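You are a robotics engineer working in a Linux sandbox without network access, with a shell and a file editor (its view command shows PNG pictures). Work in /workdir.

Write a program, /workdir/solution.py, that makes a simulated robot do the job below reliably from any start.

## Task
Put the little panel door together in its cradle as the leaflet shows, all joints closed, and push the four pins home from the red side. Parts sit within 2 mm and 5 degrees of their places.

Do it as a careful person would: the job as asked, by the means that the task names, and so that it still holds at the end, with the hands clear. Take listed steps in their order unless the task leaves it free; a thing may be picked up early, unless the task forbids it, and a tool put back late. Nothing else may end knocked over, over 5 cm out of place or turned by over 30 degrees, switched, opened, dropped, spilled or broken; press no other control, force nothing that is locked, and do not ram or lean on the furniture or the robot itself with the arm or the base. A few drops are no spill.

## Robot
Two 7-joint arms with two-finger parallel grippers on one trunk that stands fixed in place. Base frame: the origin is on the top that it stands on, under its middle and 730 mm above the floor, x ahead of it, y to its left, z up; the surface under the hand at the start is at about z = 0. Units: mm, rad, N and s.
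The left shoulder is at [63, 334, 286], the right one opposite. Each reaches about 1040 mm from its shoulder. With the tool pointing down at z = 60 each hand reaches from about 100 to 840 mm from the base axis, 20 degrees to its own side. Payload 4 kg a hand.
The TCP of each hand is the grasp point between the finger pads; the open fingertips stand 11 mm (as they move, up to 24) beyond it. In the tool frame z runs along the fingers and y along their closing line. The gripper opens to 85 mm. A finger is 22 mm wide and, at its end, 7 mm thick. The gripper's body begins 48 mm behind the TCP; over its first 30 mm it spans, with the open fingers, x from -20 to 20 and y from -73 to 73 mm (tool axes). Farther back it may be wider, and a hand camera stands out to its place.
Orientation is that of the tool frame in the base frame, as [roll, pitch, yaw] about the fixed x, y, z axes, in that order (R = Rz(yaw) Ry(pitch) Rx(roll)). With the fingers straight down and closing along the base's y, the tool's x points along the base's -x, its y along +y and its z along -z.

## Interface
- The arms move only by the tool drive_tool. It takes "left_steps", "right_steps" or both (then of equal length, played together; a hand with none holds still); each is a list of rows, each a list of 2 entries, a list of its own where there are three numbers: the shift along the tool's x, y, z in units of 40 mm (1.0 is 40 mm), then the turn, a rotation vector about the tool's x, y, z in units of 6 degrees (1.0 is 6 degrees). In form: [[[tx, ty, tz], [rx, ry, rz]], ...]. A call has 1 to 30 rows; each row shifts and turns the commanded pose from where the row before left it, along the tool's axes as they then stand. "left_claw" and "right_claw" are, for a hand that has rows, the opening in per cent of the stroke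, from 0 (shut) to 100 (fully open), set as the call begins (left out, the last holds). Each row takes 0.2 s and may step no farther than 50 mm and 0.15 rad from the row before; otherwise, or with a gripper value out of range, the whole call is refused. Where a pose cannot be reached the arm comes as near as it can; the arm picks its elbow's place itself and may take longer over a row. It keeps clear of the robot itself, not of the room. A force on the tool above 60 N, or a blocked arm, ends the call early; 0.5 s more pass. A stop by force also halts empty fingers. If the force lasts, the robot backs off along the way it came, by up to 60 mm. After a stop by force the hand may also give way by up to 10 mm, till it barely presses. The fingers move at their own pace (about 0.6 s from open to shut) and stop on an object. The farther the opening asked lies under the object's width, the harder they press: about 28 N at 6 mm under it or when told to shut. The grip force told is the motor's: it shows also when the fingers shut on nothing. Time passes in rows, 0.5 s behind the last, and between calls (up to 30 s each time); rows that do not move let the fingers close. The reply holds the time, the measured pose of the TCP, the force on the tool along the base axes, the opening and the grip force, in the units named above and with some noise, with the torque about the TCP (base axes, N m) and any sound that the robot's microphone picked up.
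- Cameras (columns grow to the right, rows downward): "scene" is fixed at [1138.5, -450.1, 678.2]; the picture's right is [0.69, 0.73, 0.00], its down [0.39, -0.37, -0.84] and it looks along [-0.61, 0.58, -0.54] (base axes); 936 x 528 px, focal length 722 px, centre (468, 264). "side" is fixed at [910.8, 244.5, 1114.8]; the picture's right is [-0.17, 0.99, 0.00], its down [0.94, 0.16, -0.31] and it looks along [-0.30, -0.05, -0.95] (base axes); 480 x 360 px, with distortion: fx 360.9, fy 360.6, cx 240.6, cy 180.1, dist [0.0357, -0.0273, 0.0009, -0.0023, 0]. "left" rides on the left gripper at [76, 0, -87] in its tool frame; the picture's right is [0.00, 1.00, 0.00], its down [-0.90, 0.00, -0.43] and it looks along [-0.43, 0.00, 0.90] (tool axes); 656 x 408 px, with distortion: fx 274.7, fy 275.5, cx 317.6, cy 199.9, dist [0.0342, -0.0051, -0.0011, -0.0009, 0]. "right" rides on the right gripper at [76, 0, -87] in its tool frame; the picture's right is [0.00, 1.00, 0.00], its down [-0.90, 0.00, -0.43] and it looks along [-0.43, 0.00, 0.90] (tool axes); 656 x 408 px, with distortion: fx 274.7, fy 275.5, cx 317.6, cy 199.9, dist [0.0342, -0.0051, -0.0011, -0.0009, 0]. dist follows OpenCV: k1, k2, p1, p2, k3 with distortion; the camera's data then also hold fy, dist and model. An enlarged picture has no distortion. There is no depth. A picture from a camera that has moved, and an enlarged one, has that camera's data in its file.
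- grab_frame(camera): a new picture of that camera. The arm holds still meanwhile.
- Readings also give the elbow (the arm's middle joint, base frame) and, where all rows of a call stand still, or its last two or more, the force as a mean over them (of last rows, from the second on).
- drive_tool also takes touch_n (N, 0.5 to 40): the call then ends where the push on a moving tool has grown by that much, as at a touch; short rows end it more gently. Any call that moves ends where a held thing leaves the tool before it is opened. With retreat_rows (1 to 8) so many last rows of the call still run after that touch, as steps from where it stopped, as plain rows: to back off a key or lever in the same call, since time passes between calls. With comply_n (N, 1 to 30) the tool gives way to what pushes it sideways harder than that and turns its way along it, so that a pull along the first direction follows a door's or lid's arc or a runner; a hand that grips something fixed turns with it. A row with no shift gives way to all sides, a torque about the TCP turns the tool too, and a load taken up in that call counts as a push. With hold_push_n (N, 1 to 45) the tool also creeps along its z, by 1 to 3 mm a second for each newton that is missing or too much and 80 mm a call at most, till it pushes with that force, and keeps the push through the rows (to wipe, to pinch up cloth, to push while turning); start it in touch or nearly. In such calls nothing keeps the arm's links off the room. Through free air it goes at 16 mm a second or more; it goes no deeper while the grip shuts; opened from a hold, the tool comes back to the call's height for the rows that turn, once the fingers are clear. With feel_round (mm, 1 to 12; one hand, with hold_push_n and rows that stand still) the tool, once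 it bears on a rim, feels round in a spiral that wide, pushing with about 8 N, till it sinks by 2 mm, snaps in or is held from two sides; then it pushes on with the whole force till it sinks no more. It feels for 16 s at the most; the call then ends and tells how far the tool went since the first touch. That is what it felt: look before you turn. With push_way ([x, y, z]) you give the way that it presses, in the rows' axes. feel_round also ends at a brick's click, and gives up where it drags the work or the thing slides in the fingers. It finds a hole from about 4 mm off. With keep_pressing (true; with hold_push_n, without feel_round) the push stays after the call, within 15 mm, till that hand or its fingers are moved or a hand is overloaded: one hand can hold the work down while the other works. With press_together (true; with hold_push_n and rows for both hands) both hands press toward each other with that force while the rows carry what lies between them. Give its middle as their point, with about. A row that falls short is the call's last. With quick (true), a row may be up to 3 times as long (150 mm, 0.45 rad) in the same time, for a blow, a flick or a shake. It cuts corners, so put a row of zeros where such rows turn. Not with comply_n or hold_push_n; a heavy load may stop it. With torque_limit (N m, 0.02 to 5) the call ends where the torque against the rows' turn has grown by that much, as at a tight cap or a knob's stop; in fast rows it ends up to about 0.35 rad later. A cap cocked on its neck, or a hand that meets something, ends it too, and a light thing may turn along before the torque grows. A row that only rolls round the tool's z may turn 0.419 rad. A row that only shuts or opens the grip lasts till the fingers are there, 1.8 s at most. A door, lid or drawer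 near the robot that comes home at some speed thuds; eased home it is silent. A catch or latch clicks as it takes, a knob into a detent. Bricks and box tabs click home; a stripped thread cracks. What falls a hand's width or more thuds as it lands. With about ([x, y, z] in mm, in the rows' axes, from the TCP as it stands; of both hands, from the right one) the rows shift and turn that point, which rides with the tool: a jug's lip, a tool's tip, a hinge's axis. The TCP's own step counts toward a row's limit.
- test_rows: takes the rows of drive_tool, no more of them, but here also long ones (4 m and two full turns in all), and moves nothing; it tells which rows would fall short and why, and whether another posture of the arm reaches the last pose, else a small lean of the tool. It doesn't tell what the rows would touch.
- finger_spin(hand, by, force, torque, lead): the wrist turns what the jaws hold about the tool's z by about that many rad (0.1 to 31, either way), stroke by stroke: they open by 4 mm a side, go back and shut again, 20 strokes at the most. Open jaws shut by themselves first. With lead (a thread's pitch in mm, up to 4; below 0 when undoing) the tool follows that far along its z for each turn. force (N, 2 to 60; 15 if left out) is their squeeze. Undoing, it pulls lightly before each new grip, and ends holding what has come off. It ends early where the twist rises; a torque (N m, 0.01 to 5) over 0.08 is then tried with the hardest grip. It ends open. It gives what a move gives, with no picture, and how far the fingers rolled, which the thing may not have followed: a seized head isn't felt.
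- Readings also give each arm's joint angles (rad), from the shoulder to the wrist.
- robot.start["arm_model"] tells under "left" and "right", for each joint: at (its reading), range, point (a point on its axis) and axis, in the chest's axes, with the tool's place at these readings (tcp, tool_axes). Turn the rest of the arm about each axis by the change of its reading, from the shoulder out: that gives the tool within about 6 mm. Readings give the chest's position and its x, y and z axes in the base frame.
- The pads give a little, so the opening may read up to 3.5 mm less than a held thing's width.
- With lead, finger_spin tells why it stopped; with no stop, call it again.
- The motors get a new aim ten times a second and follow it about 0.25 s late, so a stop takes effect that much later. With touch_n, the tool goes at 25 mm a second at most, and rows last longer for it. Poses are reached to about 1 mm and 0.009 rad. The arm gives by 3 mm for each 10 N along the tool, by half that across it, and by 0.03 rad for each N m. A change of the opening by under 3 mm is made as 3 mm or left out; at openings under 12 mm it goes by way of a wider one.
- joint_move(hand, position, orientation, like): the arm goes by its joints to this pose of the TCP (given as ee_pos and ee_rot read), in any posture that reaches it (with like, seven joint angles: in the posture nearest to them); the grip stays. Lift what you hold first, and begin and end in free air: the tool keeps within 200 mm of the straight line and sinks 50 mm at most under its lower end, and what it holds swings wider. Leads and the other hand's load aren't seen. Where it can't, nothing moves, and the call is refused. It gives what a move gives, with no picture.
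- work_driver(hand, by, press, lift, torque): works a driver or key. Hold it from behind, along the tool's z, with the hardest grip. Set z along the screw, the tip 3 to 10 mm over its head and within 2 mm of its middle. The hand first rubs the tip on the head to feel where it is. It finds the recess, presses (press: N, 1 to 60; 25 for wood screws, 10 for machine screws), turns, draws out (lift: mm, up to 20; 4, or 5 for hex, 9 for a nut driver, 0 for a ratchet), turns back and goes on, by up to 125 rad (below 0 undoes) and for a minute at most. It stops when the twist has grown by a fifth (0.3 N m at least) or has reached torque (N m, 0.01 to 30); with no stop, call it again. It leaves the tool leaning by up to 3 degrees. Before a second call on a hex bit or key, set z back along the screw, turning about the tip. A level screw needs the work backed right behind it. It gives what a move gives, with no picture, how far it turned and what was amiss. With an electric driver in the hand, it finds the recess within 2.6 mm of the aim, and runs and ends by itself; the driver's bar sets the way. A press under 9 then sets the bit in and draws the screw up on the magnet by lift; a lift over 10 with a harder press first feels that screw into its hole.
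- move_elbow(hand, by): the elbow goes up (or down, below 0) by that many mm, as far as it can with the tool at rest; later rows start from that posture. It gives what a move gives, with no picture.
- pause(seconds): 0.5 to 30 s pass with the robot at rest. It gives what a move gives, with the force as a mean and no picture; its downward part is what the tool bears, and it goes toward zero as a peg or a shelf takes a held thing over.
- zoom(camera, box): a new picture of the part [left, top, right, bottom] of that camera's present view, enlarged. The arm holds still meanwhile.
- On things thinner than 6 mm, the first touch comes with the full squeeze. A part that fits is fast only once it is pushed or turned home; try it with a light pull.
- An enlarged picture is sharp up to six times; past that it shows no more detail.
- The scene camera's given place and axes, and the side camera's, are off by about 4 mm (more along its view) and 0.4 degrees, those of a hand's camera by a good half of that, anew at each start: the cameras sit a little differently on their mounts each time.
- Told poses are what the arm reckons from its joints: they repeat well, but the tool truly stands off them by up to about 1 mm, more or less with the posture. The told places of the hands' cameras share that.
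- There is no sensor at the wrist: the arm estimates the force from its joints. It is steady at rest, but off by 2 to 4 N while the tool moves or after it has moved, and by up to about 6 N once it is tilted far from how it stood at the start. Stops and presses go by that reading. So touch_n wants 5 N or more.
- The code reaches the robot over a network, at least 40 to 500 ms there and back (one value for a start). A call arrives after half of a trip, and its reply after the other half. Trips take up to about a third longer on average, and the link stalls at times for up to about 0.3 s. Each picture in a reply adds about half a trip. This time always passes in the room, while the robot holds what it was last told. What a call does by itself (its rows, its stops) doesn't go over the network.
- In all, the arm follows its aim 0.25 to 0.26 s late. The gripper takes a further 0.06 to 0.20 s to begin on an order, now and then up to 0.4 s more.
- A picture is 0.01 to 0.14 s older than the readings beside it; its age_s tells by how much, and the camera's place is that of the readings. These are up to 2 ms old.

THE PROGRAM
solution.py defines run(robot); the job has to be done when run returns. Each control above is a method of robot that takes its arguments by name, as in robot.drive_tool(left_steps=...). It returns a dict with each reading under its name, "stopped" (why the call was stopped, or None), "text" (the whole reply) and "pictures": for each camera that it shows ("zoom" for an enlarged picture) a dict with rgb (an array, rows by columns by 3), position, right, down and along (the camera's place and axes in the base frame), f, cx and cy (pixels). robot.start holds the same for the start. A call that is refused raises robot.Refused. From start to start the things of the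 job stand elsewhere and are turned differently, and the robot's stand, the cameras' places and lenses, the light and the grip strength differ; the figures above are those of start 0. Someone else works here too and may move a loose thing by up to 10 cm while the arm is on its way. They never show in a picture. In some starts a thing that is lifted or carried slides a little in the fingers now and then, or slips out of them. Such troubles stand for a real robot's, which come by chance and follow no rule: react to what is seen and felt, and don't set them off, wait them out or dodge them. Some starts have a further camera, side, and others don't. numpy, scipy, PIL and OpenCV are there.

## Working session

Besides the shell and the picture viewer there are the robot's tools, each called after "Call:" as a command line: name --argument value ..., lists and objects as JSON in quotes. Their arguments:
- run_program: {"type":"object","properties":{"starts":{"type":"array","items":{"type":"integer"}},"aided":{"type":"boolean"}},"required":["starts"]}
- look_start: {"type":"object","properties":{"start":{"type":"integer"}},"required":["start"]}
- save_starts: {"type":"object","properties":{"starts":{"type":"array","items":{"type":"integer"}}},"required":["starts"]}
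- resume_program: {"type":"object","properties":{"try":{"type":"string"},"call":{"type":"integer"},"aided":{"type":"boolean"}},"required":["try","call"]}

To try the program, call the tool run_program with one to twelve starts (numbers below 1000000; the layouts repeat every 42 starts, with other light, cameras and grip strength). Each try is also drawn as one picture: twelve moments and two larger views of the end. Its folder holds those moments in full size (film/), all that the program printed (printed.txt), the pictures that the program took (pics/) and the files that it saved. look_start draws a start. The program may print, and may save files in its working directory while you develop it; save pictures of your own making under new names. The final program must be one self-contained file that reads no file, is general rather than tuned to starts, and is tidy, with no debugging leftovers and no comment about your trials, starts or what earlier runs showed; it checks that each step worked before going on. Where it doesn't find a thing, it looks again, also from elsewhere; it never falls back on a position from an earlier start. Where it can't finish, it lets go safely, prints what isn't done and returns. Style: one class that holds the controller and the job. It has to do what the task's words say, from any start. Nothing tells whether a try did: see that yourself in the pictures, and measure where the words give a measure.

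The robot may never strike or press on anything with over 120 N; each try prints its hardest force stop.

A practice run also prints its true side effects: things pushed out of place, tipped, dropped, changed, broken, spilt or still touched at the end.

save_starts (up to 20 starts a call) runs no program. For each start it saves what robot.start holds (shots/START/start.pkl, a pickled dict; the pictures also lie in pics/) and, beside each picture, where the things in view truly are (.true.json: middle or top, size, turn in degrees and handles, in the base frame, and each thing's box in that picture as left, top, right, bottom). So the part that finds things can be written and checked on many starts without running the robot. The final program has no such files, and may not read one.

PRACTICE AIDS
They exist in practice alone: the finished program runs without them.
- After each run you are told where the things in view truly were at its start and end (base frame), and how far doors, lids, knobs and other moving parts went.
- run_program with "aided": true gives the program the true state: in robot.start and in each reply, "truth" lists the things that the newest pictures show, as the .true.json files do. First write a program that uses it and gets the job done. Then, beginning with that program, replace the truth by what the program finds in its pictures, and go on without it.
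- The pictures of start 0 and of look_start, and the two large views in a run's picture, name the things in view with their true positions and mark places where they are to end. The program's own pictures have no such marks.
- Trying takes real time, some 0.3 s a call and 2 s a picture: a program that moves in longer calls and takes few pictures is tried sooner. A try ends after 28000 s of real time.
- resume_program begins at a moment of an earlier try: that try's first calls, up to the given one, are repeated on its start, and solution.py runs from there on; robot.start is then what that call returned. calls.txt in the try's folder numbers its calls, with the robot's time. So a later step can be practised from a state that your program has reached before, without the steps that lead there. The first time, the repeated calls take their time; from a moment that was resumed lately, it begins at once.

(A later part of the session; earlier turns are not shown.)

```bash
cd /workdir && ls -la . dev runs | head -80 && cat dev/a_geom.py
```

```text
.:
total 76
drwxr-xr-x  7 agent agent  4096 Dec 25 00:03 .
drwxr-xr-x 22 root  root   4096 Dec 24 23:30 ..
drwxr-xr-x  2 agent agent  4096 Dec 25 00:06 dev
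-rw-r--r--  1 agent agent   671 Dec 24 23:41 lst.py
-rw-r--r--  1 agent agent   652 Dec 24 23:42 lst2.py
-rw-r--r--  1 agent agent   451 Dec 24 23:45 mont.py
drwxr-xr-x  2 agent agent  4096 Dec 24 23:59 pics
drwxr-xr-x  8 agent agent  4096 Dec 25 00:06 runs
drwxr-xr-x 30 agent agent  4096 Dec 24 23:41 shots
-rw-r--r--  1 agent agent 31817 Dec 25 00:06 solution.py
drwxr-xr-x  3 agent agent  4096 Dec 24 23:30 start0

dev:
total 104
drwxr-xr-x 2 agent agent  4096 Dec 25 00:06 .
drwxr-xr-x 7 agent agent  4096 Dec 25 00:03 ..
-rw-r--r-- 1 agent agent  6307 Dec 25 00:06 a_geom.py
-rw-r--r-- 1 agent agent 12601 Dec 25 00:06 b_shapes.py
-rw-r--r-- 1 agent agent  3507 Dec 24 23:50 base.py
-rw-r--r-- 1 agent agent   548 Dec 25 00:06 c_vision.py
-rw-r--r-- 1 agent agent 10101 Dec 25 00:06 e_motion.py
-rw-r--r-- 1 agent agent   609 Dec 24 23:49 k.py
-rw-r--r-- 1 agent agent  8314 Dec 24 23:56 m.py
-rw-r--r-- 1 agent agent  1495 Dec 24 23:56 m1.pkl
-rw-r--r-- 1 agent agent  1139 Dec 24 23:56 m1.py
-rw-r--r-- 1 agent agent   458 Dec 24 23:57 m2.py
-rw-r--r-- 1 agent agent  1363 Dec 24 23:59 m3.py
-rw-r--r-- 1 agent agent   771 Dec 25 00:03 m4.py
-rw-r--r-- 1 agent agent   841 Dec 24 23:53 sheet.py
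-rw-r--r-- 1 agent agent   627 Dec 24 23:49 t1.py
-rw-r--r-- 1 agent agent  2616 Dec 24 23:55 tri.py
-rw-r--r-- 1 agent agent  2260 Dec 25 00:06 z_collect.py

runs:
total 32
drwxr-xr-x 8 agent agent 4096 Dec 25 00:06 .
drwxr-xr-x 7 agent agent 4096 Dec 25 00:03 ..
drwxr-xr-x 4 agent agent 4096 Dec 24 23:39 002_start0
drwxr-xr-x 4 agent agent 4096 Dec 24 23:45 004_start1
drwxr-xr-x 4 agent agent 4096 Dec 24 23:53 005_start3
drwxr-xr-x 4 agent agent 4096 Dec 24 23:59 006_start3
drwxr-xr-x 4 agent agent 4096 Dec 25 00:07 007_start2
drwxr-xr-x 4 agent agent 4096 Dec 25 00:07 007_start9
"""Assembles the little panel door in its cradle and pins it from the red side.

Lengths are in mm, angles in rad, poses are 4 x 4 matrices in the robot's base frame.
"""
from itertools import combinations, product
from types import SimpleNamespace as Record

import cv2
import numpy as np
from scipy.spatial import ConvexHull
from scipy.spatial.transform import Rotation

X, Y, Z = np.eye(3)
DEG = np.pi / 180
HANDS = ("left", "right")


# ---------------------------------------------------------------- poses

def unit(v):
    v = np.asarray(v, float)
    return v / np.maximum(np.linalg.norm(v, axis=-1, keepdims=True), 1e-12)


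def turn(rotvec):
    return Rotation.from_rotvec(rotvec).as_matrix()


def turn_of(R):
    return Rotation.from_matrix(R).as_rotvec()


def pose(R=None, p=(0, 0, 0)):
    R = np.eye(3) if R is None else np.asarray(R, float)
    p = np.asarray(p, float)
    T = np.zeros(np.broadcast_shapes(R.shape[:-2], p.shape[:-1]) + (4, 4))
    T[..., :3, :3], T[..., :3, 3], T[..., 3, 3] = R, p, 1
    return T


def inverse(T):
    R = np.swapaxes(T[..., :3, :3], -1, -2)
    return pose(R, -(R @ T[..., :3, 3:])[..., 0])


def apply(T, points):
    return np.asarray(points, float) @ np.swapaxes(T[..., :3, :3], -1, -2) + (
        T[:3, 3] if T.ndim == 2 else T[..., None, :3, 3])


def shifted(T, v):
    return pose(T[..., :3, :3], T[..., :3, 3] + v)


def frame(z, y):
    """The rotation with this z axis and with its y axis as near to y as it can be."""
    z = unit(z)
    x = unit(np.cross(y, z))
    return np.stack([x, np.cross(z, x), z], -1)


def between(A, B, share):
    """The poses at these shares of the straight way from A to B."""
    share = np.asarray(share, float)[..., None]
    R = A[:3, :3] @ turn(share * turn_of(A[:3, :3].T @ B[:3, :3]))
    return pose(R, A[:3, 3] + share * (B[:3, 3] - A[:3, 3]))


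def apart(A, B):
    """The distance and the angle between two poses."""
    return np.linalg.norm(A[:3, 3] - B[:3, 3]), np.linalg.norm(turn_of(A[:3, :3].T @ B[:3, :3]))


def wrap(angle):
    return (angle + np.pi) % (2 * np.pi) - np.pi


def pointing_down(yaw):
    """The tool's orientation with the fingers straight down and the camera looking toward yaw."""
    return axis_turn(Z, yaw) @ np.diag([-1.0, 1, -1])


def among(item, items):
    return any(item is other for other in items)


# ---------------------------------------------------------------- arm kinematics

def axis_turn(axis, angle):
    K = np.cross(np.eye(3), axis)
    angle = np.asarray(angle, float)[..., None, None]
    return np.eye(3) + np.sin(angle) * K + (1 - np.cos(angle)) * (K @ K)


def arm_from_model(model, chest):
    """The arm's axes with all joints at zero, in the base frame."""
    points, axes = np.array(model["point"], float), unit(model["axis"])
    tool = pose(np.array(model["tool_axes"]).T, model["tcp"])
    for i, angle in enumerate(model["at"]):
        R = axis_turn(axes[i], -angle)
        back = pose(R, points[i] - R @ points[i])
        points[i + 1:], axes[i + 1:], tool = apply(back, points[i + 1:]), axes[i + 1:] @ R.T, back @ tool
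    points, axes, tool = apply(chest, points), axes @ chest[:3, :3].T, chest @ tool
    tool[:3, :3] = Rotation.from_matrix(tool[:3, :3]).as_matrix()
    return Record(points=points, axes=axes, tool=tool, limits=np.array(model["range"], float),
                  signs=np.sign(axes[:, 1] + axes[:, 2]), shoulder=np.r_[points[0, :2], points[1, 2]],
                  upper=points[3, 2] - points[1, 2], fore=points[5, 2] - points[3, 2],
                  hand=tool[2, 3] - points[5, 2])


def forward(arm, q):
    """The tool's pose, and a point on each joint's axis with that axis, at joint angles q."""
    q = np.asarray(q, float)
    T = pose(p=np.zeros(q.shape[:-1] + (3,)))
    points, axes = [], []
    for i in range(7):
        points.append(T[..., :3, :3] @ arm.points[i] + T[..., :3, 3])
        axes.append(T[..., :3, :3] @ arm.axes[i])
        R = axis_turn(arm.axes[i], q[..., i])
        T = T @ pose(R, arm.points[i] - R @ arm.points[i])
    return T @ arm.tool, np.stack(points, -2), np.stack(axes, -2)


def postures(arm, T, swivel):
    """Joint angles that bring the tool about to T, the elbow swung from its highest place by swivel.

    Returns them with the room that is left to the nearest joint limit, below 0 if out of reach.
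    """
    swivel = np.asarray(swivel, float)[..., None]
    line = T[..., :3, 3] - arm.hand * T[..., :3, 2] - arm.shoulder
    reach = np.linalg.norm(line, axis=-1, keepdims=True)
    way = line / reach
    lean = np.clip((reach ** 2 + arm.upper ** 2 - arm.fore ** 2) / (2 * reach * arm.upper), -1, 1)
    side = unit(np.cross(Z, way))
    out = np.cos(swivel) * np.cross(way, side) + np.sin(swivel) * side
    upper = lean * way + np.sqrt(1 - lean ** 2) * out
    fore = unit(line - arm.upper * upper)
    heading = np.arctan2(upper[..., 1], upper[..., 0])
    flip = np.where(np.abs(wrap(heading - np.arctan2(way[..., 1], way[..., 0]))) > np.pi / 2, -1, 1)
    a1, a2 = wrap(heading + (flip < 0) * np.pi), flip * np.arccos(np.clip(upper[..., 2], -1, 1))
    R = axis_turn(Z, a1) @ axis_turn(Y, a2)
    v = (fore[..., None, :] @ R)[..., 0, :]
    a3, a4 = np.arctan2(v[..., 1], v[..., 0]), np.arccos(np.clip(v[..., 2], -1, 1))
    W = np.swapaxes(R @ axis_turn(Z, a3) @ axis_turn(Y, a4), -1, -2) @ T[..., :3, :3] @ arm.tool[:3, :3].T
    flip = np.where(W[..., 0, 2] < -0.5 * np.abs(W[..., 1, 2]), -1, 1)
    a5 = np.arctan2(flip * W[..., 1, 2], flip * W[..., 0, 2])
    a6 = flip * np.arccos(np.clip(W[..., 2, 2], -1, 1))
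    a7 = np.arctan2(flip * W[..., 2, 1], -flip * W[..., 2, 0])
    q = np.stack(np.broadcast_arrays(a1, a2, a3, a4, a5, a6, a7), -1) * arm.signs
    room = np.minimum(q - arm.limits[:, 0], arm.limits[:, 1] - q).min(-1)
    return q, np.minimum(room, (arm.upper + arm.fore - reach[..., 0]) / 50)


def track(arm, q, T, rounds=4):
    """The joint angles nearest to q that put the tool at T."""
    q = np.array(q, float)
    for _ in range(rounds):
        now, points, axes = forward(arm, q)
        J = np.r_[np.cross(axes, now[:3, 3] - points).T / 300, axes.T]
        error = np.r_[(T[:3, 3] - now[:3, 3]) / 300, turn_of(T[:3, :3] @ now[:3, :3].T)]
        q += J.T @ np.linalg.solve(J @ J.T + 1e-4 * np.eye(6), error)
    return q
```

```bash
cd /workdir && cat dev/b_shapes.py dev/c_vision.py
```

```text
# ---------------------------------------------------------------- boxes and clearance
# A box is a 4 x 4 pose whose last row holds its half sizes.

def span(v):
    return (-v, v) if np.isscalar(v) else v


def box(x, y, z):
    ends = np.array([span(x), span(y), span(z)], float)
    B = pose(p=ends.mean(1))
    B[3, :3] = np.abs(ends[:, 1] - ends[:, 0]) / 2
    return B


def bar(a, b, across, half_x, half_y):
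    """A box from a to b, its y axis toward across."""
    a, b = np.asarray(a, float), np.asarray(b, float)
    B = pose(frame(b - a, across), (a + b) / 2)
    B[..., 3, 0], B[..., 3, 1], B[..., 3, 2] = half_x, half_y, np.linalg.norm(b - a, axis=-1) / 2
    return B


def placed(T, boxes):
    rigid = boxes.copy()
    rigid[..., 3, :3] = 0
    moved = T[..., None, :, :] @ rigid
    moved[..., 3, :3] = boxes[..., 3, :3]
    return moved


def grown(boxes, margin):
    boxes = np.array(boxes)
    boxes[..., 3, :3] += margin
    return boxes


def separation(A, B):
    """The widest gap along a separating axis for pairs of boxes, below 0 where they overlap."""
    a, b = A[:, 3, :3], B[:, 3, :3]
    R = np.swapaxes(A[:, :3, :3], 1, 2) @ B[:, :3, :3]
    t = np.einsum("nij,ni->nj", A[:, :3, :3], B[:, :3, 3] - A[:, :3, 3])
    S = np.abs(R)
    gap = np.maximum((np.abs(t) - a - np.einsum("nij,nj->ni", S, b)).max(1),
                     (np.abs(np.einsum("nij,ni->nj", R, t)) - b - np.einsum("nij,ni->nj", S, a)).max(1))
    u, v = [1, 2, 0], [2, 0, 1]
    length = np.sqrt(np.maximum(1 - R ** 2, 0))
    cross = (np.abs(t[:, v, None] * R[:, u] - t[:, u, None] * R[:, v]) - a[:, u, None] * S[:, v]
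             - a[:, v, None] * S[:, u] - b[:, None, u] * S[:, :, v] - b[:, None, v] * S[:, :, u])
    return np.maximum(gap, np.where(length > 0.05, cross / np.maximum(length, 0.05), -1e9).max((1, 2)))


def clearance(moving, fixed, cap=25.0):
    """For each set of boxes in moving (..., n, 4, 4), its least gap to the fixed boxes, at most cap."""
    flat = moving.reshape(-1, 4, 4)
    gaps = np.full(len(flat), float(cap))
    size = np.linalg.norm(flat[:, 3, :3], axis=1)
    for B in fixed:
        outside = np.maximum(np.abs((flat[:, :3, 3] - B[:3, 3]) @ B[:3, :3]) - B[3, :3], 0)
        near = np.nonzero(np.linalg.norm(outside, axis=1) - size < np.maximum(gaps, 0.01))[0]
        if len(near):
            gaps[near] = np.minimum(gaps[near], separation(flat[near], np.broadcast_to(B, (len(near), 4, 4))))
    return gaps.reshape(moving.shape[:-2]).min(-1)


# ---------------------------------------------------------------- the robot's body

def fingertip(opening):
    """How far the fingertips stand beyond the TCP."""
    return np.sqrt(57 ** 2 - (opening / 2 - 6) ** 2) - 33


def finger_boxes(opening):
    w, tip = opening / 2, fingertip(opening)
    boxes = []
    for s in (-1, 1):
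        knee = (0, s * (56 + 0.22 * w), -65 - 0.54 * w)
        boxes += [box(11, (s * w, s * (w + 7)), (tip - 38, tip)),
                  box(8, (s * (w + 7), s * (w + 13.5)), (tip - 40, tip - 7)),
                  box(15, (s * (w + 1.5), s * (w + 34)), (tip - 58, tip - 38)),
                  bar((0, s * (w + 7.5), tip - 48), (0, s * 13, -86), Y, 19.5, 6),
                  bar((0, s * (w + 27), tip - 48), knee, Y, 15, 8),
                  bar((0, s * 30, -88), np.array(knee) + (0, s * 6, -4), Y, 15, 9)]
    return np.array(boxes)


HAND_BODY = grown([box(15, 42, (-104, -49)), box(36, 36, (-146, -102)), box((-57, -30), 18, (-121, -83)),
                   box((64, 100), 17, (-118, -83)), box((36, 70), 8, (-129, -104)),
                   box((36, 80), 42, (-166, -140)), box(41, 41, (-355, -146))], 3)
ROOM = np.array([box(3000, 3000, (-200, 0)), box(75, 75, (0, 140)), box((-150, 35), 45, (140, 900)),
                 box((5, 115), (275, 385), (0, 350)), box((5, 115), (-385, -275), (0, 350)),
                 box((-900, -130), 3000, (0, 2000))])


def hand_boxes(opening):
    return np.concatenate([finger_boxes(opening), HAND_BODY])


def link_boxes(arm, q):
    """Boxes round the forearm and the outer half of the upper arm."""
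    _, points, axes = forward(arm, q)
    ends = points[..., 2:4, :], points[..., [3, 5], :]
    way = unit(ends[1] - ends[0])
    return bar(ends[0] - 45 * way, ends[1] + 45 * way, axes[..., 3:4, :], 54, 54)


# ---------------------------------------------------------------- the things of the job

def block(x, y, z):
    return np.array(list(product(span(x), span(y), span(z))), float)


def mirrored(points, axis):
    return [points, points * (1 - 2 * axis)]


def circle(centre, radius, normal, corners=10):
    u = np.roll(normal, 1)
    angle = np.arange(corners)[:, None] * 2 * np.pi / corners
    return np.array(centre) + radius * (np.cos(angle) * u + np.sin(angle) * np.cross(normal, u))


def patch(x, y, z):
    return block(x, y, (z, z))[[0, 2, 6, 4]]


def planes_of(pieces):
    """The face planes of convex pieces, padded to one length."""
    planes = [np.unique(np.round(ConvexHull(points).equations, 6) + 0.0, axis=0) for points in pieces]
    most = max(map(len, planes))
    return np.array([np.r_[p, np.tile([0, 0, 0, -1.0], (most - len(p), 1))] for p in planes])


def inside(planes, points):
    return ((planes[..., :3] @ points.T + planes[..., 3:]).max(1) < 1e-4).any(0)


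def edges_of(points, planes):
    on = np.abs(points @ planes[:, :3].T + planes[:, 3]) < 1e-3
    for i, j in zip(*np.nonzero(np.triu(on.T.astype(int) @ on, 1) > 1)):
        ends = points[on[:, i] & on[:, j]]
        along = ends @ np.cross(planes[i, :3], planes[j, :3])
        if np.ptp(along) > 1e-3:
            yield ends[along.argmin()], ends[along.argmax()], planes[i, :3], planes[j, :3]


def face_spots(pieces, planes, count):
    """Points spread evenly over the outer faces, as rows of place, normal and the piece's number."""
    rng = np.random.default_rng(0)
    hulls = [ConvexHull(points) for points in pieces]
    corners = np.concatenate([hull.points[hull.simplices] for hull in hulls])
    tags = np.concatenate([np.c_[hull.equations[:, :3], np.full(len(hull.simplices), i)]
                           for i, hull in enumerate(hulls)])
    area = np.linalg.norm(np.cross(corners[:, 1] - corners[:, 0], corners[:, 2] - corners[:, 0]), axis=1)
    chosen = rng.choice(len(area), 5 * count, p=area / area.sum())
    points = np.einsum("nk,nkc->nc", rng.dirichlet((1.5, 1.5, 1.5), len(chosen)), corners[chosen])
    free = ~np.any([inside(planes, points + reach * tags[chosen, :3]) for reach in (0.5, 7)], axis=0)
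    return np.c_[points, tags[chosen]][free][:count]


def shape(pieces, colours, boxes, marks=(), same=(), step=7.0, smooth=False):
    """A thing's model: convex pieces with their colours, outlines marked on them, and coarse boxes.

    same lists the axes about which half a turn leaves the thing as it was.
    """
    planes = planes_of(pieces)
    edges = [edge for points, own in zip(pieces, planes) for edge in edges_of(points, own)]
    edges += [(a, b, normal, normal) for line, normal in marks for a, b in zip(line, np.roll(line, 1, 0))]
    samples = []
    for a, b, n1, n2 in edges:
        length = np.linalg.norm(b - a)
        count = max(1, round(length / np.clip(length / 5, step / 2, step)))
        points = a + (np.arange(count)[:, None] + 0.5) / count * (b - a)
        filled = np.ones(count)
        if n1 is not n2:
            u, v = 0.1 * np.linalg.pinv(np.array([n1, n2])).T
            filled = np.sum([inside(planes, points + s * u + t * v) for s, t in product((-1, 1), repeat=2)], 0)
        samples += [np.r_[p, unit(b - a), n1, n2, length / count, f == 1] for p, f in zip(points, filled) if f % 2]
    samples, spots = np.array(samples), face_spots(pieces, planes, 150)
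    colours = np.array(colours + colours[-1:] * (len(pieces) - len(colours)))
    corners = np.concatenate(pieces)
    return Record(planes=planes, points=samples[:, :3], along=samples[:, 3:6], span=samples[:, 12],
                  normals=samples[:, 6:12].reshape(-1, 2, 3), convex=samples[:, 13] > 0, smooth=smooth,
                  spots=spots[:, :3], spot_normals=spots[:, 3:6], spot_colours=colours[spots[:, 6].astype(int)],
                  boxes=np.array(boxes), radius=np.linalg.norm(corners, axis=1).max(), corners=corners,
                  same=[pose()] + [pose(turn(np.pi * axis)) for axis in same])


OAK, GREY, RED, WALNUT, PAPER, STEEL = range(6)
BASE_TOP, BOARD_TOP = 40.0, 9.0
MORTISE_PITCH, RAIL_BODY, RAIL_END = 117.0, 59.0, 83.0
PIN_END, PIN_NECK = 26.0, -2.0


def cradle_shape():
    def fence(sign, top):
        return np.r_[block(85, (sign * 9.35, sign * 23.35), (40, top - 3)),
                     block(85, (sign * 12.3, sign * 23.35), (top, top))]
    stop = np.r_[block((135.6, 149.7), 20, (40, 51)), block((138.6, 149.7), 20, (54, 54))]
    return shape([block(150, 70, (0, 40)), fence(1, 64), fence(-1, 54), *mirrored(stop, X)], [OAK],
                 [box(150, 70, (0, 40)), box(85, (9.4, 23.4), (40, 64)), box(85, (-23.4, -9.4), (40, 54)),
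                  box((135.6, 150), 20, (40, 54)), box((-150, -135.6), 20, (40, 54))],
                 marks=[(patch(130, (-65, -45), 40), Z)], step=10)


def stile_shape():
    pieces = [block(135, 9, (-18, -10)), *mirrored(block(135, (3.05, 9), (-10, 18)), Y),
              *mirrored(block((127, 135), 3.05, (-10, 18)), X), *mirrored(block((10.1, 107), 3.05, (-10, 10.3)), X)]
    holes = [(circle((x * MORTISE_PITCH, 9 * y, 6), 4.1, y * Y), y * Y) for x, y in product((-1, 1), repeat=2)]
    return shape(pieces, [OAK], [box(135, 9, 18)], marks=holes, same=[Z], step=9)


def rail_shape(end):
    tenon = np.r_[block(9.85, 2.8, (RAIL_BODY, RAIL_END - 3)), block(7.5, 1.8, (RAIL_END, RAIL_END))]
    pieces = [*mirrored(block(18, (3.05, 9), RAIL_BODY), Y), block((-18 if end else -10, 10), 3.05, RAIL_BODY),
              *mirrored(tenon, Z)]
    holes = [(circle((0, 2.8 * y, 71 * z), 4.4, y * Y), y * Y) for y, z in product((-1, 1), repeat=2)]
    return shape(pieces, [OAK], [box(18, 9, RAIL_BODY), box(9.9, 2.8, RAIL_END)], marks=holes if end else (),
                 same=[X] if end else [X, Y, Z], step=7)


def panel_shape():
    pieces = [np.r_[block(47.5, 2.6, 62.5), block(45.6, 1.3, 66.5)],
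              np.r_[block(36.5, 2.6, 55.5), block(24.6, 6.9, 43.6)]]
    return shape(pieces, [WALNUT], [box(47.5, 2.6, 66.5), box(31, 7, 50)], same=[X, Y, Z], step=8)


def pin_shape():
    def lathe(*profile):
        return np.concatenate([circle((0, 0, z), r, Z, 20) for z, r in profile])
    head = lathe((PIN_NECK, 7.1), (PIN_NECK + 0.5, 7.55), (PIN_END - 1.2, 7.55), (PIN_END, 6.5))
    shaft = lathe((-PIN_END, 1.9), (-19.5, 3.8), (PIN_NECK, 3.8))
    return shape([head, shaft], [RED, STEEL], [box(7, 7, (PIN_NECK, PIN_END)), box(3.5, 3.5, (-PIN_END, PIN_NECK))],
                 step=4, smooth=True)


PANEL_STANDS = ((40, -5, 0), (-40, -100, 0))


def rail_board_shape():
    pieces = [block(125, 155, (0, 9)), block(110, (81, 109), (9, 35))]
    boxes = [box(125, 155, (0, 9)), box(110, (81, 109), (9, 35))]
    for at in PANEL_STANDS:
        pieces += [p + at for p in [block(55, 14, (9, 21)), *mirrored(block((40, 55), 14, (21, 49)), X)]]
        boxes += list(placed(pose(p=at), np.array([box(55, 14, (9, 21)), box((40, 55), 14, (21, 49)),
                                                   box((-55, -40), 14, (21, 49))])))
    slots = [(patch((x - 10.3, x + 10.3), (91.7, 98.3), 35), Z) for x in (-80, 0, 80)]
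    return shape(pieces, [GREY, OAK], boxes, marks=slots, step=12)


def stile_board_shape():
    holes = [(circle((-75, y, 35), 3.8, Z, 8), Z) for y in (-105, -35, 35, 105)]
    return shape([block(125, 155, (0, 9)), block((-88, -62), 125, (9, 35))], [GREY, OAK],
                 [box(125, 155, (0, 9)), box((-88, -62), 125, (9, 35))], marks=holes, step=12)


def leaflet_shape():
    foot, top = (0, -96, 1), (0, 55, 263)
    sheet = np.concatenate([block(210, 1, (0, 0)) + end for end in (foot, top)])
    return shape([sheet, block(210, 96, (0, 1.5))], [PAPER],
                 [bar(foot, top, Y, 210, 3), box(210, 96, (0, 2)), box(140, (20, 96), (0, 200))], step=16)


SHAPES = {"cradle": cradle_shape(), "stile": stile_shape(), "end rail": rail_shape(True),
          "centre rail": rail_shape(False), "panel": panel_shape(), "pin": pin_shape(),
          "rail board": rail_board_shape(), "stile board": stile_board_shape(), "leaflet": leaflet_shape()}


def thing(kind, T):
    return Record(kind=kind, shape=SHAPES[kind], T=T, fitted=False)


def boxes_of(things):
    return np.concatenate([placed(t.T, t.shape.boxes) for t in things] + [np.zeros((0, 4, 4))])


# ---------------------------------------------------------------- pictures

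def camera_pose(picture):
    axes = np.array([picture["right"], picture["down"], picture["along"]]).T
    return pose(Rotation.from_matrix(axes).as_matrix(), picture["position"])


def view_of(picture, hand, mount_fix, fingers):
    told = camera_pose(picture)
    return Record(rgb=picture["rgb"], hand=hand, told=told, T=told @ mount_fix, fingers=grown(fingers, 2),
                  f=picture["f"], centre=np.array([picture["cx"], picture["cy"]]) - 0.5, maps=None)
```

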